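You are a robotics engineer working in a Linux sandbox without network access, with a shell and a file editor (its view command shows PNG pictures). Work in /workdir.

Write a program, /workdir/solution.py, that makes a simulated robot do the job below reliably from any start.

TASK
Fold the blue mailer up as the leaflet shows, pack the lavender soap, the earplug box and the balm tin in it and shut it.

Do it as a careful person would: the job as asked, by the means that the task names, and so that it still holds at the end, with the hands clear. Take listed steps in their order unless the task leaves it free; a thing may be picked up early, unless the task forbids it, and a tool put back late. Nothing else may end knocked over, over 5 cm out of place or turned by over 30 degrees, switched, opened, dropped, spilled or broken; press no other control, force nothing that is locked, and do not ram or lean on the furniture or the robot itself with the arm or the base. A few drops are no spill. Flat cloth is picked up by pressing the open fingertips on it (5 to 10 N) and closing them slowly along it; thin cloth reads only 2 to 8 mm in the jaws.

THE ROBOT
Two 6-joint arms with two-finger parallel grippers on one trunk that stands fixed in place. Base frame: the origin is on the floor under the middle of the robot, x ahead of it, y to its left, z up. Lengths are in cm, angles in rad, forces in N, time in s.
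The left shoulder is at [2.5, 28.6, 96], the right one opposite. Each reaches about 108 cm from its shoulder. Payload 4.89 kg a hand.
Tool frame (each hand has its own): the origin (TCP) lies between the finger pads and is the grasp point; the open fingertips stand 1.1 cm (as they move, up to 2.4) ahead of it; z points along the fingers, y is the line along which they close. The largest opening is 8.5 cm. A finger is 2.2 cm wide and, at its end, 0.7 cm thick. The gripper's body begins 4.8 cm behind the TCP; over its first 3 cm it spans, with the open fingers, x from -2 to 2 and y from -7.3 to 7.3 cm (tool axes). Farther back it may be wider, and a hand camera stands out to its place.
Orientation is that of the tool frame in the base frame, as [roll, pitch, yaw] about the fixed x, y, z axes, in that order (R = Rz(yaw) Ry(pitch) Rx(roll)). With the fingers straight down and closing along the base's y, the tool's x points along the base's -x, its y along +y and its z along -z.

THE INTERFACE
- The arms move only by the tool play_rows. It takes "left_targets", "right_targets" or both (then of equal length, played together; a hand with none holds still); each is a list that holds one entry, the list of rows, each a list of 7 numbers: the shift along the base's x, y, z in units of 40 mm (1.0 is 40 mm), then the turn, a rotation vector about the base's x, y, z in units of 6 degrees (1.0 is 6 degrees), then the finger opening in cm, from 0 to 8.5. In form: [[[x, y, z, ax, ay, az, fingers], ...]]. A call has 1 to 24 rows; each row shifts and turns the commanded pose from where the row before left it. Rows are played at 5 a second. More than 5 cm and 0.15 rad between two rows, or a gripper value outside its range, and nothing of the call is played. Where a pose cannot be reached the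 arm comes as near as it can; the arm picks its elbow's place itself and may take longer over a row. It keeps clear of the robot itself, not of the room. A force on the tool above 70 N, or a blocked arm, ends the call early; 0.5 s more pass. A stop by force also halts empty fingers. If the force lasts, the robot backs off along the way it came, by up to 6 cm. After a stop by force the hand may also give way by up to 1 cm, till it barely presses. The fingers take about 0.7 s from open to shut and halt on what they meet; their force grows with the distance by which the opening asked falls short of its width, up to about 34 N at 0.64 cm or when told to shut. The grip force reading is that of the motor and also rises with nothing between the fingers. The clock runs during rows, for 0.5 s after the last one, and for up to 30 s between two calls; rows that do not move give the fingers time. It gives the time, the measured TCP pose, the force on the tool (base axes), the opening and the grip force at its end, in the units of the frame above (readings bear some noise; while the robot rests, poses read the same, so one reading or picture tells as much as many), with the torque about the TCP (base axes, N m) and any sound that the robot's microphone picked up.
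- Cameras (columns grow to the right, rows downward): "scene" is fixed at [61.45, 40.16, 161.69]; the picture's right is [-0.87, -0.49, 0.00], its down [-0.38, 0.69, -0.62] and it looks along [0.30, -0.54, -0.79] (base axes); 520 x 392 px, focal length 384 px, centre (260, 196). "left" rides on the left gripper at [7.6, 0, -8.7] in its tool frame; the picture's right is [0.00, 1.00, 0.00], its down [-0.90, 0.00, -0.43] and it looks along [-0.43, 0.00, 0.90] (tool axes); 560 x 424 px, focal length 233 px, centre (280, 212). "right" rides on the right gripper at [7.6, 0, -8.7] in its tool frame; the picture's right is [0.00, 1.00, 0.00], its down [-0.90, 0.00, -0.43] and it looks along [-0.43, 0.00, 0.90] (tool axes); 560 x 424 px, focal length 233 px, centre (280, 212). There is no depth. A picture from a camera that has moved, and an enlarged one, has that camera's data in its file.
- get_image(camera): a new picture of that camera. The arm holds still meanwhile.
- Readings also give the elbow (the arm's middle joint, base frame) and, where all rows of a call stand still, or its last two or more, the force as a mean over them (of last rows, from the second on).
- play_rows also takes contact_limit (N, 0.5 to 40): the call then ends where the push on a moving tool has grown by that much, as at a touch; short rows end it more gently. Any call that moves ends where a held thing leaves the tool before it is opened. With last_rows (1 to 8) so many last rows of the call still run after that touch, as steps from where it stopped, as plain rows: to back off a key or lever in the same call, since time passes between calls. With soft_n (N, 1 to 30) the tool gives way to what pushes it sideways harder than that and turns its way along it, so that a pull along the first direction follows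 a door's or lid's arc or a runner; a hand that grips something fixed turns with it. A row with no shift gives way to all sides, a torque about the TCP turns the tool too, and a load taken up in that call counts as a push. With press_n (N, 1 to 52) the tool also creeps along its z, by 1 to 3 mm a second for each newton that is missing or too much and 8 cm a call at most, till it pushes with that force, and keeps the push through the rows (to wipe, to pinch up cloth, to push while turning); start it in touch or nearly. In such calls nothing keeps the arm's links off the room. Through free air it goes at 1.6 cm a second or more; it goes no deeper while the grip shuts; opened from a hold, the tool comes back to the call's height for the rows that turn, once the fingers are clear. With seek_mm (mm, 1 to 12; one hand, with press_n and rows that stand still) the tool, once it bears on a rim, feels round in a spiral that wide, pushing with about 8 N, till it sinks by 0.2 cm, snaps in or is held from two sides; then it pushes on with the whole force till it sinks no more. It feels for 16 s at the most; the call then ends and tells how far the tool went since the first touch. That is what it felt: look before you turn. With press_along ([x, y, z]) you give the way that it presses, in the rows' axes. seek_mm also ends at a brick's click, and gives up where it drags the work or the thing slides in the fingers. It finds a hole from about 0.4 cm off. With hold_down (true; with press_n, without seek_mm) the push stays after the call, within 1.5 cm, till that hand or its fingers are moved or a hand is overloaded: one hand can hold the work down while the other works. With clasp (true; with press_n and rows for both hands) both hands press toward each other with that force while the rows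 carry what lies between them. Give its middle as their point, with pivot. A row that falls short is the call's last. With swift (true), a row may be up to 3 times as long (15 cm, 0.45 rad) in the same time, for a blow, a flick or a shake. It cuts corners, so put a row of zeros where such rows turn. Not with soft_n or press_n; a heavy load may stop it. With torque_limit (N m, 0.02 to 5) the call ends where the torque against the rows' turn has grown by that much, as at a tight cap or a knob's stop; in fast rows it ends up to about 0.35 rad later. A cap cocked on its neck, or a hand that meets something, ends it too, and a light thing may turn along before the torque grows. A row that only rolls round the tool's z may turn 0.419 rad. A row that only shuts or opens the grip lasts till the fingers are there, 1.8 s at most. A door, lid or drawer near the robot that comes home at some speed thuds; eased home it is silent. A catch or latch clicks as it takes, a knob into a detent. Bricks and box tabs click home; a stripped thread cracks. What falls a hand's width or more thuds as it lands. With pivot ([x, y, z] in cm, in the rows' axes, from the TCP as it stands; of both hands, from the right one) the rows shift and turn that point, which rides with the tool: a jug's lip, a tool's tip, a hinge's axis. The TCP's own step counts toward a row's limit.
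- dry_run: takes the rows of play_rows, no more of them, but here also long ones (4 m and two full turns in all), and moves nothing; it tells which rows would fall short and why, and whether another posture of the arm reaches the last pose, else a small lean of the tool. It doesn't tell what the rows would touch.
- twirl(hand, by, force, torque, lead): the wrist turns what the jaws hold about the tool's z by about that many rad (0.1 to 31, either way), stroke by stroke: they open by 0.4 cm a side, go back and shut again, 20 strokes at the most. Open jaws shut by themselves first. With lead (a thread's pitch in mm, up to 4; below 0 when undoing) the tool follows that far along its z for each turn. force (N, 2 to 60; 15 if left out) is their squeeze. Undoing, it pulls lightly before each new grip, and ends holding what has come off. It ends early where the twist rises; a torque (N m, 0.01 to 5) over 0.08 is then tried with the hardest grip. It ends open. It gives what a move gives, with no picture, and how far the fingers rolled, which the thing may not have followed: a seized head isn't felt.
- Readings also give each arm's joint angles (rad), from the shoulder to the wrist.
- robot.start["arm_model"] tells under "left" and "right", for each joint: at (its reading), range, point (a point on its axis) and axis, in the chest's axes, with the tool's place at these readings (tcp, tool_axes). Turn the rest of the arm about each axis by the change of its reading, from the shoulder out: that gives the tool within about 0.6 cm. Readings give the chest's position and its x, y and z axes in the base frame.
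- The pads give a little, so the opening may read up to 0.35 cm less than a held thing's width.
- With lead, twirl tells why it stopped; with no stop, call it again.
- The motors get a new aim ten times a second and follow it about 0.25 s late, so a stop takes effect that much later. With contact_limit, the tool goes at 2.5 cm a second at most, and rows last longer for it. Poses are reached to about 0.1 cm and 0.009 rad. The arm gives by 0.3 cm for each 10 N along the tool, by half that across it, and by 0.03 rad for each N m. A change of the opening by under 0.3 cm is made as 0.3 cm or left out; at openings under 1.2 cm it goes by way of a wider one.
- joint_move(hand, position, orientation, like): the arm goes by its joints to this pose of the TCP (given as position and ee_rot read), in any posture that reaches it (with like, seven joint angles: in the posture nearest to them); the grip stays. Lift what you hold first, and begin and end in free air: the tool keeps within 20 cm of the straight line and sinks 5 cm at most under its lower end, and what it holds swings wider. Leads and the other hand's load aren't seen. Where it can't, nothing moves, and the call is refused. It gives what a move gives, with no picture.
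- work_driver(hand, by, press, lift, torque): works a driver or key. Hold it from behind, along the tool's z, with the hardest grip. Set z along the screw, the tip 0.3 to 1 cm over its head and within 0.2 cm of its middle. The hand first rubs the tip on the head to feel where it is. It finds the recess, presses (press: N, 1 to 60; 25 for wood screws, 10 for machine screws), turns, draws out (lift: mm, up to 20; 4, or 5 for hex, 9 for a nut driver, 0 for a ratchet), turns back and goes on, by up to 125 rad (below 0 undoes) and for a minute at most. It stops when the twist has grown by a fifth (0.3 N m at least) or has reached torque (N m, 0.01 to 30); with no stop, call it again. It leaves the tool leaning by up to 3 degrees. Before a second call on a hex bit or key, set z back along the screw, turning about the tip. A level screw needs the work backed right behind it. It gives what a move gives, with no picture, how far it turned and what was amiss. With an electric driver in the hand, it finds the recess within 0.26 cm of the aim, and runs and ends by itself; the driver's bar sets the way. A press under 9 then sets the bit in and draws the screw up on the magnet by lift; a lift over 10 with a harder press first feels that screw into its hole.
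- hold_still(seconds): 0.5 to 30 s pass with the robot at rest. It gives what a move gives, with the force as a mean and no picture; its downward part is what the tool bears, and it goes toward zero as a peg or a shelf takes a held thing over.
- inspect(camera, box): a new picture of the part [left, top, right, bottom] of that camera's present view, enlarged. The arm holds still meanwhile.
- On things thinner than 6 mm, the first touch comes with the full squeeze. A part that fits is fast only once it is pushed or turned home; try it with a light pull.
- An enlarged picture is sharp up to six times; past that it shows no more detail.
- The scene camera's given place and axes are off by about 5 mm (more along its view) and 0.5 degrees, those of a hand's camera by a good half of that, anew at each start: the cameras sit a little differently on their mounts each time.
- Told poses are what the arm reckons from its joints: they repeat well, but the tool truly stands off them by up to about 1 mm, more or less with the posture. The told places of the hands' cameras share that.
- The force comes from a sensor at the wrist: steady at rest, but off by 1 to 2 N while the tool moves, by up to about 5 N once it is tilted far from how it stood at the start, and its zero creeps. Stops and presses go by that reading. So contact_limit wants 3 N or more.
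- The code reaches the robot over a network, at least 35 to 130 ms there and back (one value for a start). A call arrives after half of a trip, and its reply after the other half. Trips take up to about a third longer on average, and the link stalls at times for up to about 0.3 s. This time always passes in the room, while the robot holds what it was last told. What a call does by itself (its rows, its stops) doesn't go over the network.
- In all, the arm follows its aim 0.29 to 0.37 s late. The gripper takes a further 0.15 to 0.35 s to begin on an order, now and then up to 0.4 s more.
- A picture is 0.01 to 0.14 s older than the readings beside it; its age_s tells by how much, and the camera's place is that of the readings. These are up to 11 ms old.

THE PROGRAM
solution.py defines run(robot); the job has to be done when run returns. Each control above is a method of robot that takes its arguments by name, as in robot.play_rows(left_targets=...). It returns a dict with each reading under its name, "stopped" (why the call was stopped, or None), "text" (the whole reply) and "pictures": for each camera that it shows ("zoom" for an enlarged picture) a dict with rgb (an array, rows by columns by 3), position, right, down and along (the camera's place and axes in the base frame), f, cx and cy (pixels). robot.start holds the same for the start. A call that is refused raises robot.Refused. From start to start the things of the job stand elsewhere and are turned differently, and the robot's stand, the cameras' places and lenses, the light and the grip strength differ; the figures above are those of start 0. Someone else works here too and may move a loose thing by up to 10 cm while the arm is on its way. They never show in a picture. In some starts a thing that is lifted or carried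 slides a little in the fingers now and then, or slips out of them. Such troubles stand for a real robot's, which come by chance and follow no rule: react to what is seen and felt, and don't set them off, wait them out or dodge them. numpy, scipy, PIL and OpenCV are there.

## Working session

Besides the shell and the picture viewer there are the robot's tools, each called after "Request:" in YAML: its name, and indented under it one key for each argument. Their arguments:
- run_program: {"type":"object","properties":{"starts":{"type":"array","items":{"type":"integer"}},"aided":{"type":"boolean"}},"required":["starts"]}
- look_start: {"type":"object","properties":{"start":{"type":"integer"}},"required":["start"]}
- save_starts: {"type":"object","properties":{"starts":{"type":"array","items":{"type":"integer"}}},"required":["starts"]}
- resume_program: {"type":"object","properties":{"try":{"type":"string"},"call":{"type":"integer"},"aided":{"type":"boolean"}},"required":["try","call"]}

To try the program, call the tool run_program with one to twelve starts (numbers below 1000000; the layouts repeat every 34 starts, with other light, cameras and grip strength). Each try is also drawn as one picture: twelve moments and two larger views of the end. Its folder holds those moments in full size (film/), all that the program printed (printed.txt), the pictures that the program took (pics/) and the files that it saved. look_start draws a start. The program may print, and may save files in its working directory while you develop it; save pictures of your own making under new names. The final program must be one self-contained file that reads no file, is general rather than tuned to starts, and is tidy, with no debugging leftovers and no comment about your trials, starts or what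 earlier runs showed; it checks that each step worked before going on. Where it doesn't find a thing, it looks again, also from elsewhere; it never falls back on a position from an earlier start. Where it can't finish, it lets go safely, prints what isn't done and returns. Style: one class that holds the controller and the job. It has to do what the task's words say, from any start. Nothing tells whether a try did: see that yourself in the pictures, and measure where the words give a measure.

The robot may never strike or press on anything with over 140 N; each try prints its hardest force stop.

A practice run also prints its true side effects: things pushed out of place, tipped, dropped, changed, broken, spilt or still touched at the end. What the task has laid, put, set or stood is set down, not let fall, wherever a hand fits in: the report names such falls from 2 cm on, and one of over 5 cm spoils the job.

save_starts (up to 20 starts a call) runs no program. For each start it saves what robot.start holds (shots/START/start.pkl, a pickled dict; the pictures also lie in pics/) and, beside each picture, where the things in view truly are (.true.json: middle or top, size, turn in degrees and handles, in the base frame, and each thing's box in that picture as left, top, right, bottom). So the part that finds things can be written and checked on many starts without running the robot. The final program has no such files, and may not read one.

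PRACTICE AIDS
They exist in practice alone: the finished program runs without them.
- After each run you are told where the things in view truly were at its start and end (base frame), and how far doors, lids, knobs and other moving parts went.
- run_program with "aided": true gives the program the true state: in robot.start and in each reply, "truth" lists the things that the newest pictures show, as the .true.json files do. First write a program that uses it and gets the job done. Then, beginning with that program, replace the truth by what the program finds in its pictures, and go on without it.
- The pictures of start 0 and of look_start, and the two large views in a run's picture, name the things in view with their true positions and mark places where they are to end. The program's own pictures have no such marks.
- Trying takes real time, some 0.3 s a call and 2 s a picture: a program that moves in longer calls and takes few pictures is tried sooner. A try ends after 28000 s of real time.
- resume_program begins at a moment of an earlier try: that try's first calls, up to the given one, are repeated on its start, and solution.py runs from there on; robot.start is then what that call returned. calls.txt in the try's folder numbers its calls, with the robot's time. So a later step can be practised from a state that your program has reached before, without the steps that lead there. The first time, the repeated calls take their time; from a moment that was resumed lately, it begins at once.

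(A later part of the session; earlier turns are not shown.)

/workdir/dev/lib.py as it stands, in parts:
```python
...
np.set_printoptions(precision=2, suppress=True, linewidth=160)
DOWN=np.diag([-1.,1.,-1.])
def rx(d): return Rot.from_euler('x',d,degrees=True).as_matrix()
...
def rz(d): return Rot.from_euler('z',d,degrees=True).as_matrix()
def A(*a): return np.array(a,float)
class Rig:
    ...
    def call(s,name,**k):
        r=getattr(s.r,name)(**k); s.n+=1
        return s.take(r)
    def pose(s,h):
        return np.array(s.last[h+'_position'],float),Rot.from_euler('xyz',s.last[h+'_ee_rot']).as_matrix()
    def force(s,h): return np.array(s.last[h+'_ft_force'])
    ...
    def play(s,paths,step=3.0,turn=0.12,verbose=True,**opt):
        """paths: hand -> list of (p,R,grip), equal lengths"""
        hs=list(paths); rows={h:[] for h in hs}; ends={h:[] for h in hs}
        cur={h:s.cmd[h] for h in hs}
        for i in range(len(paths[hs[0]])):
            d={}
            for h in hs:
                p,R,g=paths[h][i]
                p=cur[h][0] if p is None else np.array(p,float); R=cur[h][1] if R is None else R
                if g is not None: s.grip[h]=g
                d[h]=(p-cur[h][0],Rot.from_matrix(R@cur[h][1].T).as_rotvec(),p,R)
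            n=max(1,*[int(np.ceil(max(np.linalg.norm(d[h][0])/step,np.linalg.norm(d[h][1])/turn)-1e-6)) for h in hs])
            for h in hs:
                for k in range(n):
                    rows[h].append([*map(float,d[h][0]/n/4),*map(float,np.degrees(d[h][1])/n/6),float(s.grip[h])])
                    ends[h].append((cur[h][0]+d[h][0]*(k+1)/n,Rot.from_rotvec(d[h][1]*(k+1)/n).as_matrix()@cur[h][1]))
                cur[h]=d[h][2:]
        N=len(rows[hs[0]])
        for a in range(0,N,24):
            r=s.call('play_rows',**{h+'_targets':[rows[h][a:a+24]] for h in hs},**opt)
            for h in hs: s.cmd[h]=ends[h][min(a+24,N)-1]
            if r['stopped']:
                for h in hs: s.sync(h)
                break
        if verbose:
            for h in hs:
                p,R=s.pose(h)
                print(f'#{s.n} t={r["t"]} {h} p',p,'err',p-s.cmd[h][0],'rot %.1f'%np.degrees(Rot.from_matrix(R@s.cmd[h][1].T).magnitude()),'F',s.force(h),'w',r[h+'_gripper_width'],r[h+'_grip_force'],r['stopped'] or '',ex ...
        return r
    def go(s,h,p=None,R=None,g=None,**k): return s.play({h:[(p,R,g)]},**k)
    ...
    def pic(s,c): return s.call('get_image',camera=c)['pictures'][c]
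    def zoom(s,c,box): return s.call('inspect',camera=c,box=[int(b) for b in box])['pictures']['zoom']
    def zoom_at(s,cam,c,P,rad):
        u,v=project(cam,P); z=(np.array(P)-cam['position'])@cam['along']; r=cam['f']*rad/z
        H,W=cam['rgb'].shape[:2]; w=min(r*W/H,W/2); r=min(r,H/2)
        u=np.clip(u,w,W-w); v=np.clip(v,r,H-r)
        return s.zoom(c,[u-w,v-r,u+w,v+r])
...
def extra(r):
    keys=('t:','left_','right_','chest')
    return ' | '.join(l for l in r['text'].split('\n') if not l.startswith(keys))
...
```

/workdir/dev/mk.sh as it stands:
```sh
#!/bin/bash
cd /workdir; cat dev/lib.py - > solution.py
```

Request:
run_program:
  starts: [20]
  aided: true

```text
start 20: the program ran to its end; ended at 37 s after 34 calls; force stops 0; side effects: none; picture: runs/004_start20/film.png
truly, at the start (base frame, cm): blue mailer middle [73.8, -1.8, 74.1], turned -88.0 degrees; lavender soap middle [71.4, 28.8, 75.8], turned -73.0 degrees; blue mailer inside top [74.2, -1.8, 74.3], turned -88.0 degrees; earplug box middle [79.9, 31.3, 75.7], turned -73.0 degrees; balm tin middle [69.3, -37.4, 75.7], turned -158.0 degrees; blue mailer right front ear middle [65.3, -12.3, 74.1], turned to -0.0 degrees (shut 90.0, open 0.0); blue mailer left inner wall middle [73.3, 18.6, 74.2], turned to -0.0 degrees (shut 90.0, open 0.0); blue mailer front wall middle [64.9, -2.1, 74.1], turned to 0.0 degrees (shut 90.0, open 0.0); long cork mat middle [75.5, 29.9, 74.4], turned 17.0 degrees; blue mailer right wall top middle [74.3, -18.2, 74.1], turned to 0.0 degrees (shut 90.0, open 0.0); blue mailer left front ear middle [64.7, 8.2, 74.1], turned to -0.0 degrees (shut 90.0, open 0.0); blue mailer right inner wall middle [74.4, -22.3, 74.1], turned to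 0.0 degrees (shut 90.0, open 0.0); blue mailer left wall top middle [73.4, 14.5, 74.2], turned to 0.0 degrees (shut 90.0, open 0.0); blue mailer right outer wall middle [74.2, -14.0, 74.1], turned to -0.0 degrees (shut 90.0, open 0.0); small cork mat middle [69.3, -37.4, 74.4], turned -68.0 degrees; blue mailer left outer wall middle [73.5, 10.4, 74.2], turned to 0.0 degrees (shut 90.0, open 0.0)
truly, at the end (base frame, cm): blue mailer middle [73.8, -1.8, 74.1], turned -88.0 degrees; lavender soap middle [71.4, 28.8, 75.8], turned -73.0 degrees; blue mailer inside top [74.2, -1.8, 74.3], turned -88.0 degrees; earplug box middle [79.9, 31.3, 75.7], turned -73.0 degrees; balm tin middle [69.3, -37.4, 75.7], turned -158.0 degrees; blue mailer left front ear middle [64.7, 8.2, 74.1], turned to -0.0 degrees (shut 90.0, open 0.0); blue mailer left inner wall middle [73.3, 18.6, 74.2], turned to -0.0 degrees (shut 90.0, open 0.0); blue mailer front wall middle [64.9, -2.1, 74.1], turned to 0.0 degrees (shut 90.0, open 0.0); blue mailer left wall top middle [73.4, 14.5, 74.2], turned to 0.0 degrees (shut 90.0, open 0.0); blue mailer right front ear middle [65.3, -12.3, 74.1], turned to -0.0 degrees (shut 90.0, open 0.0); blue mailer left outer wall middle [73.5, 10.4, 74.2], turned to 0.0 degrees (shut 90.0, open 0.0); long cork mat middle [75.5, 29.9, 74.4], turned 17.0 degrees; blue mailer right outer wall middle [74.2, -14.0, 74.1], turned to -0.0 degrees (shut 90.0, open 0.0); blue mailer right wall top middle [74.3, -18.2, 74.1], turned to 0.0 degrees (shut 90.0, open 0.0); blue mailer left back ear middle [82.4, 8.7, 74.1], turned to 0.0 degrees (shut 90.0, open 0.0); blue mailer right inner wall middle [74.4, -22.3, 74.1], turned to 0.0 degrees (shut 90.0, open 0.0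)
truly, parts that move: blue mailer right front ear turns from 90 (shut) to 0 (open) degrees: -0 at the start, -0 to -0 on the way, -0 at the end; blue mailer left inner wall turns from 90 (shut) to 0 (open) degrees: -0 at the start, -0 to -0 on the way, -0 at the end; blue mailer front wall turns from 90 (shut) to 0 (open) degrees: 0 at the start, 0 to 0 on the way, 0 at the end; blue mailer right wall top turns from 90 (shut) to 0 (open) degrees: 0 at the start, 0 to 0 on the way, 0 at the end; blue mailer left front ear turns from 90 (shut) to 0 (open) degrees: -0 at the start, -0 to -0 on the way, -0 at the end; blue mailer right inner wall turns from 90 (shut) to 0 (open) degrees: 0 at the start, 0 to 0 on the way, 0 at the end; blue mailer left wall top turns from 90 (shut) to 0 (open) degrees: 0 at the start, 0 to 0 on the way, 0 at the end; blue mailer right outer wall turns from 90 (shut) to 0 (open) degrees: -0 at the start, -0 to -0 on the way, -0 at the end
.9], 'yaw': -68.0, 'tilt': 0, 'foot_top_z': [74.0, 74.9]}
left outer wall {'name': 'blue mailer left outer wall', 'centre': [73.5, 10.4, 74.2], 'moves': 'turns', 'axis': [1.0, 0.03, 0.0], 'pivot': [73.6, 6.5, 74.1], 'now': 0.0, 'shut_open': [90.0, 0.0]}
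left back ear {'name': 'blue mailer left back ear', 'centre': [82.4, 8.7, 74.1], 'handles': [[82.0, 10.3, 74.1]], 'moves': 'turns', 'axis': [1.0, 0.03, 0.0], 'pivot': [82.7, 6.4, 74.1], 'now': 0.0, 'shut_open': [90.0, 0.0]}
back wall {'name': 'blue mailer back wall', 'centre': [82.9, -1.6, 74.1], 'moves': 'turns', 'axis': [0.03, -1.0, 0.0], 'pivot': [79.0, -1.7, 74.1], 'now': -0.0, 'shut_open': [90.0, 0.0]}
right back ear {'name': 'blue mailer right back ear', 'centre': [83.0, -11.9, 74.1], 'handles': [[82.6, -13.5, 74.1]], 'moves': 'turns', 'axis': [-1.0, -0.03, 0.0], 'pivot': [83.1, -9.6, 74.1], 'now': -0.0, 'shut_open': [90.0, 0.0]}
left lid wing {'name': 'blue mailer left lid wing', 'centre': [91.3, 8.7, 74.1], 'handles': [[92.4, 11.9, 74.1]], 'moves': 'turns', 'axis': [1.0, 0.03, 0.0], 'pivot': [91.3, 5.8, 74.1], 'now': 0.0, 'shut_open': [90.0, 0.0]}
lid {'name': 'blue mailer lid', 'centre': [91.7, -1.4, 74.1], 'moves': 'turns', 'axis': [0.03, -1.0, 0.0], 'pivot': [86.7, -1.5, 74.1], 'now': -0.0, 'shut_open': [90.0, 0.0]}
right lid wing {'name': 'blue mailer right lid wing', 'centre': [91.8, -11.4, 74.1], 'handles': [[92.3, -14.5, 74.1]], 'moves': 'turns', 'axis': [-1.0, -0.03, 0.0], 'pivot': [91.7, -8.6, 74.1], 'now': 0.0, 'shut_open': [90.0, 0.0]}
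tuck flap {'name': 'blue mailer tuck flap', 'centre': [100.1, -1.1, 74.1], 'handles': [[102.9, -1.1, 74.1]], 'moves': 'turns', 'axis': [0.03, -1.0, 0.0], 'pivot': [96.6, -1.2, 74.1], 'now': -0.0, 'shut_open': [90.0, 0.0]}
#23 t=24.9 left p [59.87 19.97 99.94] err [-0.13 -0.03 -0.06] rot 0.2 F [-0.4  0.  -0.3] w 0.0 24.5  left joints allow a turn about the tool's z of: [3.142, -2.793]
#24 t=28.1 right p [ 59.93 -11.96  99.9 ] err [-0.07  0.04 -0.1 ] rot 0.2 F [ 0.2 -0.5 -0.2] w 8.52 0.0  right joints allow a turn about the tool's z of: [2.618, -3.316]
#25 jm right [ 59.95  -4.98 102.99] [0.005, 0.368, 0.0, 1.955, 2.354, 0.26, 1.606] 
#29 t=34.4 left p [59.88 19.95 99.93] err [-0.12 -0.05 -0.07] rot 0.4 F [ 0.3  0.3 -0.2] w 0.0 24.7  left joints allow a turn about the tool's z of: [4.712, -1.222]
#32 t=36.8 left p [59.88 19.95 99.93] err [-0.12 -0.05 -0.07] rot 0.3 F [ 0.5  0.1 -0.6] w 8.52 0.1  left joints allow a turn about the tool's z of: [4.712, -1.222]
```

```bash
cd /workdir && head -8 runs/004_start20/printed.txt; ls runs/004_start20/pics | grep png | tr '\n' ' '; cat > dev/util.py <<'EOF'
import json, cv2, numpy as np, glob, sys
def load(path):
    c=json.load(open(path.replace('.png','.json')))
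    c={k:(np.array(v) if isinstance(v,list) else v) for k,v in c.items()}
    c['rgb']=cv2.imread(path)[:,:,::-1].copy(); return c
def project(c,P):
    d=np.asarray(P,float)-c['position']; z=d@c['along']
    return np.stack([c['cx']+c['f']*(d@c['right'])/z,c['cy']+c['f']*(d@c['down'])/z],-1)
def tile(paths,out,cols=3,w=560,h=424):
    ims=[]
    for p in paths:
        im=cv2.resize(cv2.imread(p),(w,h),interpolation=cv2.INTER_AREA)
        cv2.putText(im,p.split('/')[-1][:-4],(5,18),cv2.FONT_HERSHEY_SIMPLEX,0.6,(0,0,255),2); ims.append(im)
    while len(ims)%cols: ims.append(np.zeros_like(ims[0]))
    cv2.imwrite(out,np.vstack([np.hstack(ims[i:i+cols]) for i in range(0,len(ims),cols)]))
EOF
cat > dev/t.py <<'EOF'
import sys,glob; sys.path.insert(0,'/workdir/dev')
from util import *
# usage: t.py run|last pattern cols scale [from to]
runs=sorted(glob.glob('/workdir/runs/*'),key=lambda p:int(p.split('/')[-1].split('_')[0]))
run=runs[-1] if sys.argv[1]=='last' else glob.glob(f'/workdir/runs/{sys.argv[1]}*')[0]
ps=sorted(set(p for pat in sys.argv[2].split(',') for p in glob.glob(f'{run}/pics/*{pat}*.png')))
ps=[p for p in ps if '/000_' not in p]
if len(sys.argv)>5: ps=ps[int(sys.argv[5]):int(sys.argv[6])]
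sc=float(sys.argv[4])
tile(ps,'/workdir/view/a.png',int(sys.argv[3]),int(560*sc),int(424*sc)); print(run,len(ps))
EOF
python3 dev/t.py last zoom 4 0.8
```

```text
#1 t=2.5 right p [ 50.04 -45.03 105.01] err [ 0.04 -0.03  0.01] rot 0.2 F [-0.1  0.5 -0.9] w 8.52 0.1  right joints allow a turn about the tool's z of: [3.316, -2.618]
#2 t=6.1 left p [65.99  4.12 89.97] err [-0.01  0.12 -0.03] rot 0.2 F [-0.5  0.8  0.3] w 8.52 0.0  left joints allow a turn about the tool's z of: [3.316, -2.618]

#5 t=7.9 left p [65.93 -7.93 89.99] err [-0.07  0.07 -0.01] rot 0.3 F [-0.3  0.6 -0.4] w 8.52 0.1  left joints allow a turn about the tool's z of: [3.491, -2.443]

#8 t=11.7 left p [75.96 13.96 90.02] err [-0.04 -0.04  0.02] rot 0.2 F [-0.9  0.4 -0.5] w 8.52 0.1  left joints allow a turn about the tool's z of: [3.142, -2.793]

#11 t=14.9 left p [ 75.99 -18.07  90.02] err [-0.01 -0.07  0.02] rot 0.2 F [-0.6  0.1 -0.2] w 8.52 0.2  left joints allow a turn about the tool's z of: [3.491, -2.443]
000_left.png 000_right.png 000_scene.png 004_left.png 005_zoom.png 007_left.png 008_zoom.png 011_left.png 012_zoom.png 014_left.png 015_zoom.png 018_left.png 019_zoom.png 021_left.png 022_zoom.png 024_left.png 025_zoom.png 031_right.png 032_scene.png 033_zoom.png 035_right.png 036_zoom.png 039_right.png 040_zoom.png /workdir/runs/004_start20 10
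```

View /workdir/view/a.png

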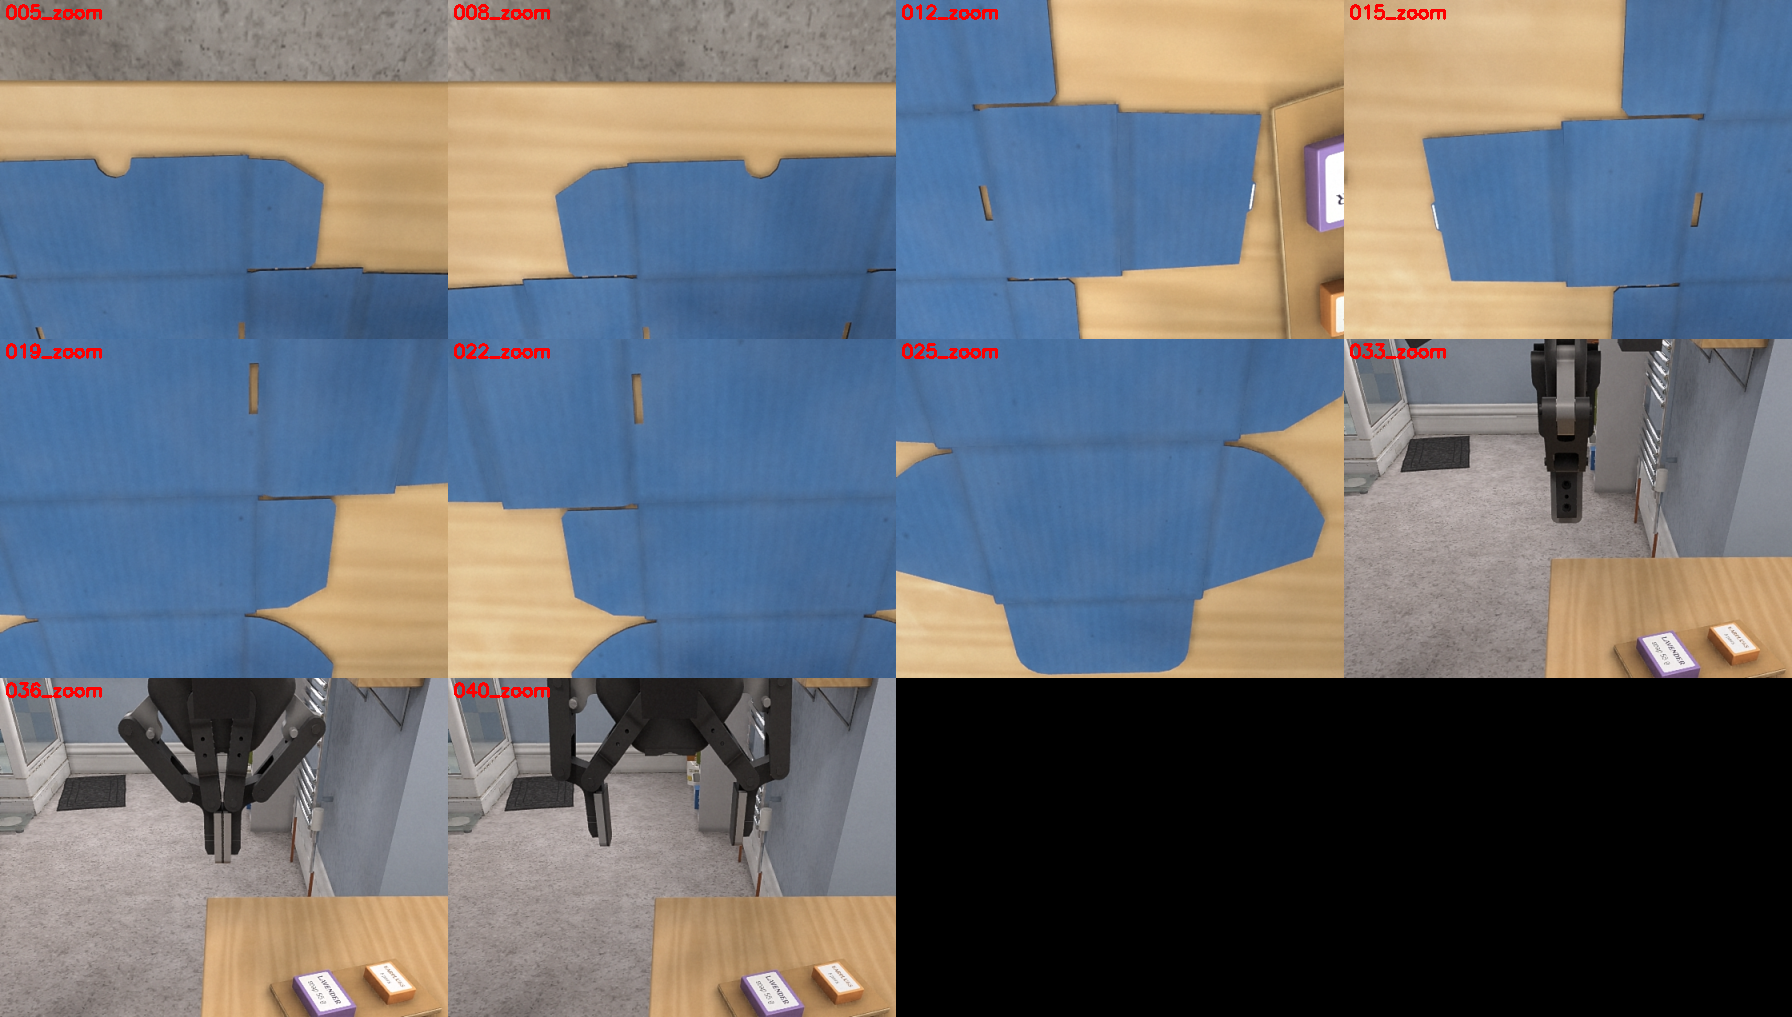

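```bash
cd /workdir && cat > dev/mosaic.py <<'EOF'
import sys; sys.path.insert(0,'/workdir/dev')
from util import *
ps=sorted(glob.glob('runs/004_start20/pics/*zoom.png'))[:7]
a=np.radians(-88.2+90); C=np.array([73.8,-1.8,74.2]); U=np.array([np.cos(a),np.sin(a),0]); V=np.array([-np.sin(a),np.cos(a),0])
k=30
us=np.arange(32,-19,-1/k); vs=np.arange(26,-26,-1/k)
P=C+us[:,None,None]*U+vs[None,:,None]*V
out=np.zeros(P.shape,np.uint8); best=np.full(P.shape[:2],1e9)
for p in ps:
    c=load(p); uv=project(c,P).astype(np.float32)
    im=cv2.remap(c['rgb'],uv[...,0]-.5,uv[...,1]-.5,cv2.INTER_LINEAR)
    d=np.maximum(abs(uv[...,0]-280)/280,abs(uv[...,1]-212)/212)
    m=(d<best)&(d<1); out[m]=im[m]; best[m]=d[m]
out=out[:,:,::-1].copy()
for u in range(-18,32,2):
    y=int((32-u)*k); cv2.line(out,(0,y),(out.shape[1],y),(0,255,255) if u%10==0 else (90,90,90),1); cv2.putText(out,str(u),(2,y-2),0,0.5,(0,0,255),1)
for v in range(-24,26,2):
    x=int((26-v)*k); cv2.line(out,(x,0),(x,out.shape[0]),(0,255,255) if v%10==0 else (90,90,90),1); cv2.putText(out,str(v),(x+2,14),0,0.5,(0,0,255),1)
cv2.imwrite('view/a.png',out)
EOF
python3 dev/mosaic.py
```

```text
(no output)
```

View /workdir/view/a.png

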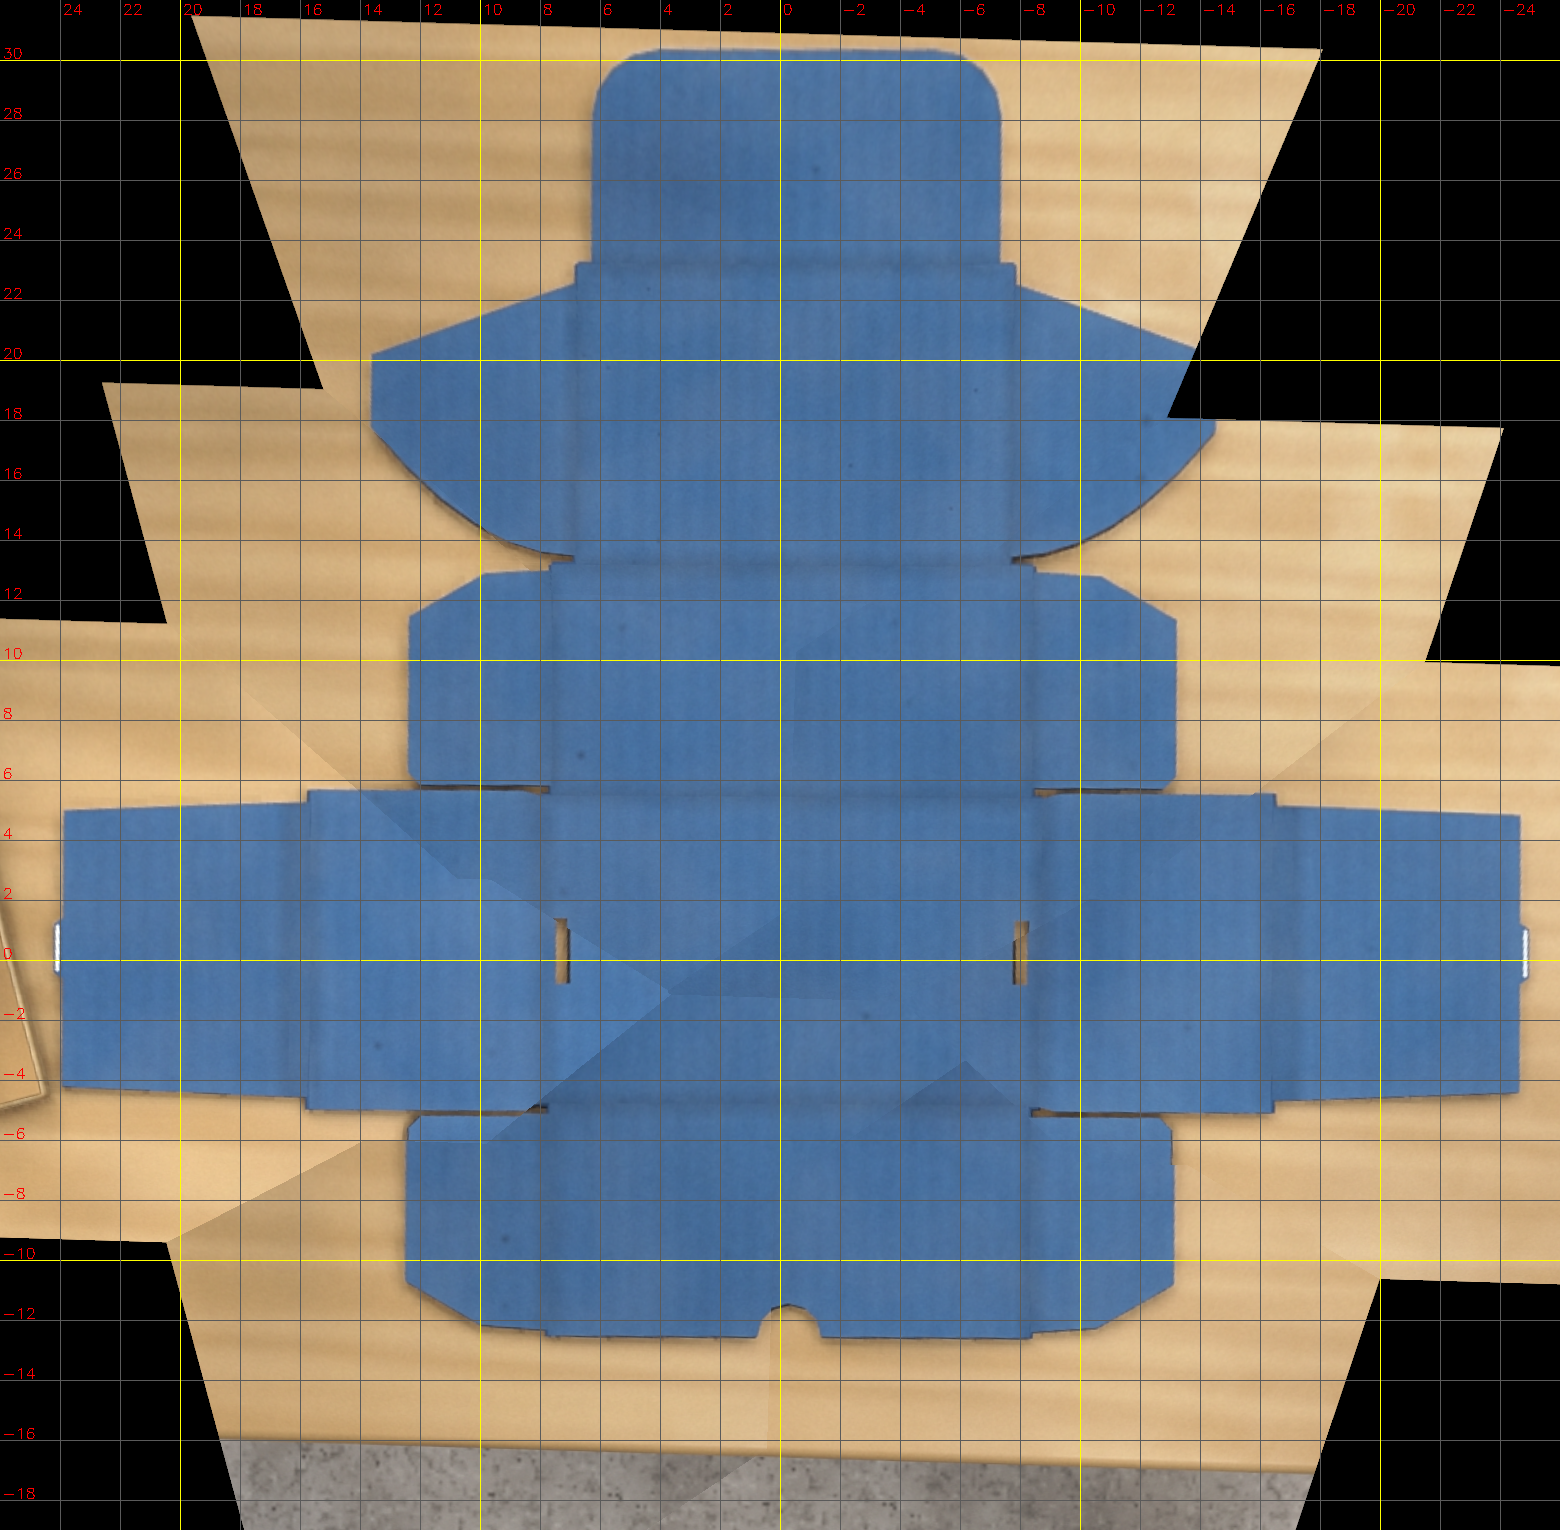

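```bash
cd /workdir && cat >> dev/lib.py <<'EOF'
def unit(v):
    v=np.array(v,float); return v/np.linalg.norm(v)
def frame(z,x):
    z=unit(z); x=unit(np.array(x,float)-z*(z@np.array(x,float))); return np.column_stack([x,np.cross(z,x),z])
def tiplen(g): return np.interp(g,[0,2,4,6,7.5,8.5],[2.4,2.35,2.17,1.8,1.42,1.1])
class Box:
    def __init__(b,c,yaw): b.c=A(c[0],c[1],74.0); b.R=rz(yaw+90)
    def P(b,u,v,z): return b.c+b.R@A(u,v,z)
    def loc(b,p): return b.R.T@(np.array(p)-b.c)
    def tip(b,p,R,g=0):
        R=b.R@R; return (b.P(*p)-R[:,2]*tiplen(g),R,g)
def tbox(s):
    t=s.truth['blue mailer']; return Box(t['centre'],t['yaw'])
EOF
dev/mk.sh <<'EOF'
def run(robot):
    s=Rig(robot); b=tbox(s)
    RL=frame([-0.25,-0.7,-0.7],[0,-1,0])
    s.play({'left':[b.tip((4,4,15),RL),b.tip((4,4,2),RL)],'right':[b.tip((-14.5,-4,15),DOWN),b.tip((-14.5,-4,1.5),DOWN)]})
    s.play({'left':[b.tip((4,4,-0.5),RL)]},step=0.3,contact_limit=8)
    print(b.loc(s.pose('left')[0]+2.4*s.pose('left')[1][:,2]))
    s.call('hold_still',seconds=0.5); print(s.force('left'))
    s.play({'right':[b.tip((-14.5,-4,-0.5),DOWN)]},step=0.2,contact_limit=3)
    z=b.loc(s.pose('right')[0])[2]-2.4; print('z',z)
    s.call('hold_still',seconds=0.5); print(s.force('right'),s.force('left'))
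    s.go('right',s.pose('right')[0]+A(0,0,0.02)); print(s.force('left'))
    s.go('right',s.cmd['right'][0]+A(0,0,0.05))
    s.go('right',s.cmd['right'][0]+A(0,0,0.05))
    c=s.pic('scene')
    s.zoom_at(c,'scene',b.P(0,0,3),20)
    for i in range(10):
        s.go('right',s.cmd['right'][0]+b.R@A(0.1,0,0))
        print(b.loc(s.pose('right')[0]),s.force('left'),s.truth['blue mailer']['centre'])
        if (b.R.T@s.force('right'))[0]<-4: break
    p0=s.cmd['right'][0].copy()
    for th in [3,6,10,15,20,30,40,50]:
        t=np.radians(th)
        s.go('right',p0+b.R@A(7.7*(1-np.cos(t)),0,7.7*np.sin(t)),step=0.3)
        print(th,s.truth['front wall']['now'],s.truth['blue mailer']['centre'])
    s.zoom_at(c,'scene',b.P(0,0,3),20)
EOF
```

```text
(no output)
```

Request:
run_program:
  starts: [20]
  aided: true

```text
start 20: the program ran to its end; ended at 37 s after 29 calls; force stops 0; side effects: post is still touched; picture: runs/005_start20/film.png
truly, at the start (base frame, cm): blue mailer middle [73.8, -1.8, 74.1], turned -88.0 degrees; lavender soap middle [71.4, 28.8, 75.8], turned -73.0 degrees; blue mailer inside top [74.2, -1.8, 74.3], turned -88.0 degrees; earplug box middle [79.9, 31.3, 75.7], turned -73.0 degrees; balm tin middle [69.3, -37.4, 75.7], turned -158.0 degrees; blue mailer right front ear middle [65.3, -12.3, 74.1], turned to -0.0 degrees (shut 90.0, open 0.0); blue mailer left inner wall middle [73.3, 18.6, 74.2], turned to -0.0 degrees (shut 90.0, open 0.0); blue mailer front wall middle [64.9, -2.1, 74.1], turned to 0.0 degrees (shut 90.0, open 0.0); long cork mat middle [75.5, 29.9, 74.4], turned 17.0 degrees; blue mailer right wall top middle [74.3, -18.2, 74.1], turned to 0.0 degrees (shut 90.0, open 0.0); blue mailer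 left front ear middle [64.7, 8.2, 74.1], turned to -0.0 degrees (shut 90.0, open 0.0); blue mailer right inner wall middle [74.4, -22.3, 74.1], turned to 0.0 degrees (shut 90.0, open 0.0); blue mailer left wall top middle [73.4, 14.5, 74.2], turned to 0.0 degrees (shut 90.0, open 0.0); blue mailer right outer wall middle [74.2, -14.0, 74.1], turned to -0.0 degrees (shut 90.0, open 0.0); small cork mat middle [69.3, -37.4, 74.4], turned -68.0 degrees; blue mailer left outer wall middle [73.5, 10.4, 74.2], turned to 0.0 degrees (shut 90.0, open 0.0)
truly, at the end (base frame, cm): blue mailer middle [74.2, -1.8, 74.1], turned -88.0 degrees; lavender soap middle [71.4, 28.8, 75.8], turned -73.0 degrees; blue mailer inside top [74.6, -1.8, 74.3], turned -88.0 degrees; earplug box middle [79.9, 31.3, 75.7], turned -73.0 degrees; balm tin middle [69.3, -37.4, 75.7], turned -158.0 degrees; blue mailer left back ear middle [82.6, 8.8, 74.2], turned to 0.0 degrees (shut 90.0, open 0.0); blue mailer back wall middle [83.2, -1.5, 74.1], turned to -0.0 degrees (shut 90.0, open 0.0); blue mailer left outer wall middle [73.7, 10.4, 74.1], turned to -0.0 degrees (shut 90.0, open 0.0); blue mailer front wall middle [65.2, -2.2, 74.2], turned to 0.2 degrees (shut 90.0, open 0.0); blue mailer right front ear middle [65.8, -12.5, 74.2], turned to 0.0 degrees (shut 90.0, open 0.0); blue mailer left wall top middle [73.5, 14.5, 74.1], turned to 0.0 degrees (shut 90.0, open 0.0); blue mailer left front ear middle [64.9, 8.1, 74.2], turned to 0.0 degrees (shut 90.0, open 0.0); blue mailer left lid wing middle [91.5, 8.9, 74.2], turned to 0.0 degrees (shut 90.0, open 0.0); blue mailer lid middle [92.0, -1.1, 74.1], turned to 0.0 degrees (shut 90.0, open 0.0); blue mailer left inner wall middle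 [73.3, 18.6, 74.1], turned to -0.0 degrees (shut 90.0, open 0.0); blue mailer right outer wall middle [74.7, -14.0, 74.1], turned to -0.0 degrees (shut 90.0, open 0.0)
truly, parts that move: blue mailer right front ear turns from 90 (shut) to 0 (open) degrees: -0 at the start, -0 to -0 on the way, 0 at the end; blue mailer left inner wall turns from 90 (shut) to 0 (open) degrees: -0 at the start, -0 to -0 on the way, -0 at the end; blue mailer front wall turns from 90 (shut) to 0 (open) degrees: 0 at the start, 0 to 0.2 on the way, 0.2 at the end; blue mailer right wall top turns from 90 (shut) to 0 (open) degrees: 0 at the start, 0 to 0 on the way, 0 at the end; blue mailer left front ear turns from 90 (shut) to 0 (open) degrees: -0 at the start, -0 to -0 on the way, 0 at the end; blue mailer right inner wall turns from 90 (shut) to 0 (open) degrees: 0 at the start, 0 to 0 on the way, 0 at the end; blue mailer left wall top turns from 90 (shut) to 0 (open) degrees: 0 at the start, 0 to 0 on the way, 0 at the end; blue mailer right outer wall turns from 90 (shut) to 0 (open) degrees: -0 at the start, -0 to -0 on the way, -0 at the end
89  -4.02   2.5 ] [-0.5 -0.8  1.4] [73.8, -1.8, 74.2]
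#17 t=21.9 right p [60.14 -6.36 76.54] err [ 0.02 -0.07  0.01] rot 0.0 F [-1.1  0.3 -0.1] w 0.0 22.7  right joints allow a turn about the tool's z of: [2.618, -3.316]
[-13.81  -4.08   2.54] [ 0.  -0.8  1.8] [73.9, -1.8, 74.2]
#18 t=22.9 right p [60.25 -6.31 76.53] err [ 0.03 -0.03  0.  ] rot 0.0 F [-0.8 -0.2 -0.3] w 0.0 26.1  right joints allow a turn about the tool's z of: [2.618, -3.316]
[-13.7   -4.03   2.53] [ 0.2 -0.5  1.3] [74.0, -1.8, 74.2]
#19 t=23.8 right p [60.33 -6.33 76.53] err [ 0.01 -0.05  0.  ] rot 0.0 F [-1.1 -0.3 -0.4] w 0.0 27.1  right joints allow a turn about the tool's z of: [2.618, -3.316]
[-13.62  -4.06   2.53] [ 0.1 -0.4  1.7] [74.1, -1.9, 74.2]
#20 t=24.8 right p [60.47 -6.31 76.55] err [ 0.05 -0.03  0.02] rot 0.0 F [-0.9 -0.1 -0.3] w 0.0 26.7  right joints allow a turn about the tool's z of: [2.618, -3.316]
[-13.48  -4.04   2.55] [ 0.2 -0.4  1.4] [74.2, -1.8, 74.2]
#21 t=26.0 right p [60.46 -6.31 76.9 ] err [ 0.03 -0.04 -0.03] rot 0.0 F [ 0.   0.2 -0.7] w 0.0 26.8  right joints allow a turn about the tool's z of: [2.618, -3.316]
3 0.2 [74.2, -1.8, 74.1]
#22 t=27.2 right p [60.54 -6.35 77.27] err [ 0.08 -0.08 -0.06] rot 0.0 F [-0.2  0.  -0.3] w 0.0 26.7  right joints allow a turn about the tool's z of: [2.618, -3.316]
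6 0.2 [74.2, -1.8, 74.1]
#23 t=28.4 right p [60.52 -6.36 77.83] err [-0.02 -0.09 -0.04] rot 0.0 F [ 0.1 -0.3 -0.8] w 0.0 26.3  right joints allow a turn about the tool's z of: [2.618, -3.316]
10 0.2 [74.2, -1.8, 74.1]
#24 t=29.8 right p [60.7  -6.34 78.5 ] err [ 0.02 -0.07 -0.02] rot 0.0 F [ 0.2 -0.4 -0.4] w 0.0 26.8  right joints allow a turn about the tool's z of: [2.618, -3.316]
15 0.2 [74.2, -1.8, 74.1]
#25 t=31.1 right p [60.94 -6.33 79.09] err [ 0.06 -0.07 -0.07] rot 0.0 F [-0.1  0.4  0. ] w 0.0 26.7  right joints allow a turn about the tool's z of: [2.618, -3.316]
20 0.2 [74.2, -1.8, 74.1]
#26 t=32.9 right p [61.44 -6.32 80.34] err [-0.01 -0.08 -0.04] rot 0.0 F [ 0.5  0.2 -0.7] w 0.0 26.6  right joints allow a turn about the tool's z of: [2.618, -3.316]
30 0.2 [74.2, -1.8, 74.1]
#27 t=34.7 right p [62.2  -6.29 81.43] err [-0.02 -0.08 -0.05] rot 0.0 F [ 0.   0.  -0.6] w 0.0 26.5  right joints allow a turn about the tool's z of: [2.618, -3.316]
40 0.2 [74.2, -1.8, 74.1]
#28 t=36.5 right p [63.14 -6.22 82.39] err [-0.03 -0.04 -0.04] rot 0.0 F [-0.6  0.1 -1. ] w 0.0 26.1  right joints allow a turn about the tool's z of: [2.618, -3.316]
50 0.2 [74.2, -1.8, 74.1]
```

```bash
cd /workdir && cat > dev/p.sh <<'EOF'
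#!/bin/bash
# print the last run's log
d=$(ls -d /workdir/runs/* | sort -t/ -k4 -n | tail -1); sed -e "s/ *\(left\|right\) joints allow a turn[^]]*\]//g" $d/printed.txt
EOF
chmod +x dev/p.sh; dev/p.sh; python3 dev/t.py last zoom 2 1
```

```text
#1 t=5.0 left p [78.16  4.05 77.68] err [-0.03  0.05  0.03] rot 0.2 F [ 0.5 -0.4 -0.3] w 0.0 24.5 |
#1 t=5.0 right p [59.42 -6.34 77.91] err [-0.03 -0.04  0.01] rot 0.4 F [0.1 0.  0.3] w 0.0 26.4 |
#2 t=6.9 left p [78.17  4.05 76.74] err [0. 0. 0.] rot 0.0 F [-1.  -0.7  2.8] w 0.0 24.7 stopped in row 7 (left hand): the force on the tool changed by as much as was asked; the commanded pose now lies on the row's line, as far along as the tool got | stopped in row 7 (left hand): the force on the tool changed by as much as was asked; the commanded pose now lies on the row's line, as far along as the tool got
[3.98 4.05 1.1 ]
[-0.4 -1.1  3. ]
#4 t=10.7 right p [59.42 -6.31 76.41] err [0. 0. 0.] rot 0.0 F [0.2 0.  1. ] w 0.0 26.8 stopped in row 10 (right hand): the force on the tool changed by as much as was asked; the commanded pose now lies on the row's line, as far along as the tool got | stopped in row 10 (right hand): the force on the tool changed by as much as was asked; the commanded pose now lies on the row's line, as far along as the tool got
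z 0.009999999999996678
[-0.1  0.1  0.5] [-0.3 -0.8  1.5]
#6 t=12.8 right p [59.42 -6.31 76.41] err [ 0.    0.   -0.02] rot 0.0 F [-0.3  0.1  0.3] w 0.0 26.6
[-0.4 -0.8  1.7]
#7 t=13.8 right p [59.42 -6.31 76.41] err [ 0.    0.   -0.07] rot 0.0 F [-0.1  0.1  0.6] w 0.0 27.0
#8 t=14.8 right p [59.4  -6.31 76.5 ] err [-0.02  0.   -0.03] rot 0.0 F [0.3 0.2 0.3] w 0.0 26.7
#11 t=16.0 right p [59.52 -6.36 76.51] err [ 0.   -0.05 -0.02] rot 0.0 F [ 0.1  0.  -0.1] w 0.0 26.1
[-14.43  -4.06   2.51] [-0.5 -0.9  1.9] [73.8, -1.8, 74.1]
#12 t=17.0 right p [59.62 -6.31 76.47] err [ 0.   -0.01 -0.06] rot 0.0 F [ 0.  -0.1  0. ] w 0.0 26.6
[-14.33  -4.01   2.47] [-0.4 -0.7  1.4] [73.8, -1.8, 74.1]
#13 t=18.0 right p [59.73 -6.35 76.48] err [ 0.01 -0.05 -0.05] rot 0.0 F [0. 0. 0.] w 0.0 26.6
[-14.22  -4.06   2.48] [-0.3 -0.8  1.6] [73.8, -1.8, 74.1]
#14 t=18.9 right p [59.87 -6.33 76.5 ] err [ 0.05 -0.03 -0.03] rot 0.0 F [-0.1 -0.1 -0.3] w 0.0 26.7
[-14.08  -4.04   2.5 ] [-0.4 -1.   1.4] [73.8, -1.8, 74.1]
#15 t=19.9 right p [59.95 -6.37 76.48] err [ 0.03 -0.08 -0.05] rot 0.0 F [-0.5 -0.2 -0.5] w 0.0 26.5
[-14.    -4.08   2.48] [-0.2 -0.8  1.6] [73.8, -1.8, 74.1]
#16 t=20.9 right p [60.06 -6.3  76.5 ] err [ 0.04 -0.01 -0.03] rot 0.0 F [-0.5  0.1 -0.4] w 0.0 26.4
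[-13.89  -4.02   2.5 ] [-0.5 -0.8  1.4] [73.8, -1.8, 74.2]
#17 t=21.9 right p [60.14 -6.36 76.54] err [ 0.02 -0.07  0.01] rot 0.0 F [-1.1  0.3 -0.1] w 0.0 22.7
[-13.81  -4.08   2.54] [ 0.  -0.8  1.8] [73.9, -1.8, 74.2]
#18 t=22.9 right p [60.25 -6.31 76.53] err [ 0.03 -0.03  0.  ] rot 0.0 F [-0.8 -0.2 -0.3] w 0.0 26.1
[-13.7   -4.03   2.53] [ 0.2 -0.5  1.3] [74.0, -1.8, 74.2]
#19 t=23.8 right p [60.33 -6.33 76.53] err [ 0.01 -0.05  0.  ] rot 0.0 F [-1.1 -0.3 -0.4] w 0.0 27.1
[-13.62  -4.06   2.53] [ 0.1 -0.4  1.7] [74.1, -1.9, 74.2]
#20 t=24.8 right p [60.47 -6.31 76.55] err [ 0.05 -0.03  0.02] rot 0.0 F [-0.9 -0.1 -0.3] w 0.0 26.7
[-13.48  -4.04   2.55] [ 0.2 -0.4  1.4] [74.2, -1.8, 74.2]
#21 t=26.0 right p [60.46 -6.31 76.9 ] err [ 0.03 -0.04 -0.03] rot 0.0 F [ 0.   0.2 -0.7] w 0.0 26.8
3 0.2 [74.2, -1.8, 74.1]
#22 t=27.2 right p [60.54 -6.35 77.27] err [ 0.08 -0.08 -0.06] rot 0.0 F [-0.2  0.  -0.3] w 0.0 26.7
6 0.2 [74.2, -1.8, 74.1]
#23 t=28.4 right p [60.52 -6.36 77.83] err [-0.02 -0.09 -0.04] rot 0.0 F [ 0.1 -0.3 -0.8] w 0.0 26.3
10 0.2 [74.2, -1.8, 74.1]
#24 t=29.8 right p [60.7  -6.34 78.5 ] err [ 0.02 -0.07 -0.02] rot 0.0 F [ 0.2 -0.4 -0.4] w 0.0 26.8
15 0.2 [74.2, -1.8, 74.1]
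#25 t=31.1 right p [60.94 -6.33 79.09] err [ 0.06 -0.07 -0.07] rot 0.0 F [-0.1  0.4  0. ] w 0.0 26.7
20 0.2 [74.2, -1.8, 74.1]
#26 t=32.9 right p [61.44 -6.32 80.34] err [-0.01 -0.08 -0.04] rot 0.0 F [ 0.5  0.2 -0.7] w 0.0 26.6
30 0.2 [74.2, -1.8, 74.1]
#27 t=34.7 right p [62.2  -6.29 81.43] err [-0.02 -0.08 -0.05] rot 0.0 F [ 0.   0.  -0.6] w 0.0 26.5
40 0.2 [74.2, -1.8, 74.1]
#28 t=36.5 right p [63.14 -6.22 82.39] err [-0.03 -0.04 -0.04] rot 0.0 F [-0.6  0.1 -1. ] w 0.0 26.1
50 0.2 [74.2, -1.8, 74.1]
/workdir/runs/005_start20 2
```

```bash
cd /workdir && python3 - <<'EOF'
s=open('dev/lib.py').read()
s=s.replace("DOWN=np.diag","_log=open('log.txt','w')\n_print=print\ndef print(*a): _print(*a,file=_log,flush=True)\nDOWN=np.diag",1)
s=s.replace("keys=('t:','left_','right_','chest')","keys=('t:','left_','right_','chest','left joints','right joints','stopped in')")
s=s.replace("r['stopped'] or '',extra(r))","(r['stopped'] or '')[:70],extra(r))")
open('dev/lib.py','w').write(s)
EOF
cat > dev/p.sh <<'EOF'
#!/bin/bash
d=$(ls -d /workdir/runs/* | sort -t/ -k4 -n | tail -1); cat $(find $d -name log.txt)
EOF
dev/mk.sh <<'EOF'
def run(robot):
    s=Rig(robot); b=tbox(s)
    RL=frame([-0.25,-0.7,-0.7],[0,-1,0])
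    s.play({'left':[b.tip((4,4,15),RL),b.tip((4,4,2),RL)],'right':[b.tip((-14.5,-4,15),DOWN),b.tip((-14.5,-4,1.5),DOWN)]},verbose=False)
    s.play({'left':[b.tip((4,4,0.7),RL)]},step=0.3)
    s.play({'right':[b.tip((-14.3,-4,0.02),DOWN)]},step=0.5)
    c=s.pic('scene')
    s.zoom_at(c,'scene',b.P(0,0,3),20)
    s.play({'right':[b.tip((-14.0,-4,0.02),DOWN)]},step=0.5)
    for i in range(6):
        s.go('right',s.cmd['right'][0]+b.R@A(0.05,0,0))
        print(s.force('left'),s.truth['blue mailer']['centre'])
        if (b.R.T@s.force('right'))[0]<-3: break
    p0=s.cmd['right'][0].copy()
    for th in [2,6,10,15,20,30,40,50]:
        t=np.radians(th)
        s.go('right',p0+b.R@A(7.7*(1-np.cos(t)),0,7.7*np.sin(t)),step=0.3)
        print(th,s.truth['front wall']['now'],s.truth['blue mailer']['centre'])
    s.zoom_at(c,'scene',b.P(0,0,3),20)
EOF
```

```text
(no output)
```

Request:
run_program:
  starts: [20]
  aided: true

```text
start 20: the program ran to its end; ended at 27 s after 21 calls; force stops 0; side effects: post is still touched; picture: runs/006_start20/film.png
truly, at the start (base frame, cm): blue mailer middle [73.8, -1.8, 74.1], turned -88.0 degrees; lavender soap middle [71.4, 28.8, 75.8], turned -73.0 degrees; blue mailer inside top [74.2, -1.8, 74.3], turned -88.0 degrees; earplug box middle [79.9, 31.3, 75.7], turned -73.0 degrees; balm tin middle [69.3, -37.4, 75.7], turned -158.0 degrees; blue mailer right front ear middle [65.3, -12.3, 74.1], turned to -0.0 degrees (shut 90.0, open 0.0); blue mailer left inner wall middle [73.3, 18.6, 74.2], turned to -0.0 degrees (shut 90.0, open 0.0); blue mailer front wall middle [64.9, -2.1, 74.1], turned to 0.0 degrees (shut 90.0, open 0.0); long cork mat middle [75.5, 29.9, 74.4], turned 17.0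 degrees; blue mailer right wall top middle [74.3, -18.2, 74.1], turned to 0.0 degrees (shut 90.0, open 0.0); blue mailer left front ear middle [64.7, 8.2, 74.1], turned to -0.0 degrees (shut 90.0, open 0.0); blue mailer right inner wall middle [74.4, -22.3, 74.1], turned to 0.0 degrees (shut 90.0, open 0.0); blue mailer left wall top middle [73.4, 14.5, 74.2], turned to 0.0 degrees (shut 90.0, open 0.0); blue mailer right outer wall middle [74.2, -14.0, 74.1], turned to -0.0 degrees (shut 90.0, open 0.0); small cork mat middle [69.3, -37.4, 74.4], turned -68.0 degrees; blue mailer left outer wall middle [73.5, 10.4, 74.2], turned to 0.0 degrees (shut 90.0, open 0.0)
truly, at the end (base frame, cm): blue mailer middle [74.0, -1.9, 74.1], turned -88.0 degrees; lavender soap middle [71.4, 28.8, 75.8], turned -73.0 degrees; blue mailer inside top [74.4, -1.8, 74.3], turned -88.0 degrees; earplug box middle [79.9, 31.3, 75.7], turned -73.0 degrees; balm tin middle [69.3, -37.4, 75.7], turned -158.0 degrees; blue mailer left back ear middle [82.4, 8.7, 74.2], turned to 0.0 degrees (shut 90.0, open 0.0); blue mailer back wall middle [83.0, -1.5, 74.1], turned to 0.0 degrees (shut 90.0, open 0.0); blue mailer left outer wall middle [73.5, 10.3, 74.1], turned to 0.0 degrees (shut 90.0, open 0.0); blue mailer front wall middle [65.0, -2.2, 74.2], turned to 1.1 degrees (shut 90.0, open 0.0); blue mailer right front ear middle [65.5, -12.5, 74.2], turned to 0.0 degrees (shut 90.0, open 0.0); blue mailer left wall top middle [73.4, 14.5, 74.1], turned to 0.0 degrees (shut 90.0, open 0.0); blue mailer left lid wing middle [91.3, 8.8, 74.2], turned to 0.0 degrees (shut 90.0, open 0.0); blue mailer left front ear middle [64.8, 8.1, 74.2], turned to 0.0 degrees (shut 90.0, open 0.0);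 blue mailer lid middle [91.8, -1.2, 74.1], turned to -0.0 degrees (shut 90.0, open 0.0); blue mailer left inner wall middle [73.2, 18.6, 74.2], turned to -0.0 degrees (shut 90.0, open 0.0); blue mailer right outer wall middle [74.4, -14.1, 74.2], turned to -0.0 degrees (shut 90.0, open 0.0)
truly, parts that move: blue mailer right front ear turns from 90 (shut) to 0 (open) degrees: -0 at the start, -0 to -0 on the way, 0 at the end; blue mailer left inner wall turns from 90 (shut) to 0 (open) degrees: -0 at the start, -0 to -0 on the way, -0 at the end; blue mailer front wall turns from 90 (shut) to 0 (open) degrees: 0 at the start, 0 to 1.1 on the way, 1.1 at the end; blue mailer right wall top turns from 90 (shut) to 0 (open) degrees: 0 at the start, 0 to 0 on the way, 0 at the end; blue mailer left front ear turns from 90 (shut) to 0 (open) degrees: -0 at the start, -0 to -0 on the way, 0 at the end; blue mailer right inner wall turns from 90 (shut) to 0 (open) degrees: 0 at the start, 0 to 0 on the way, 0 at the end; blue mailer left wall top turns from 90 (shut) to 0 (open) degrees: 0 at the start, 0 to 0 on the way, 0 at the end; blue mailer right outer wall turns from 90 (shut) to 0 (open) degrees: -0 at the start, -0 to -0 on the way, -0 at the end
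```

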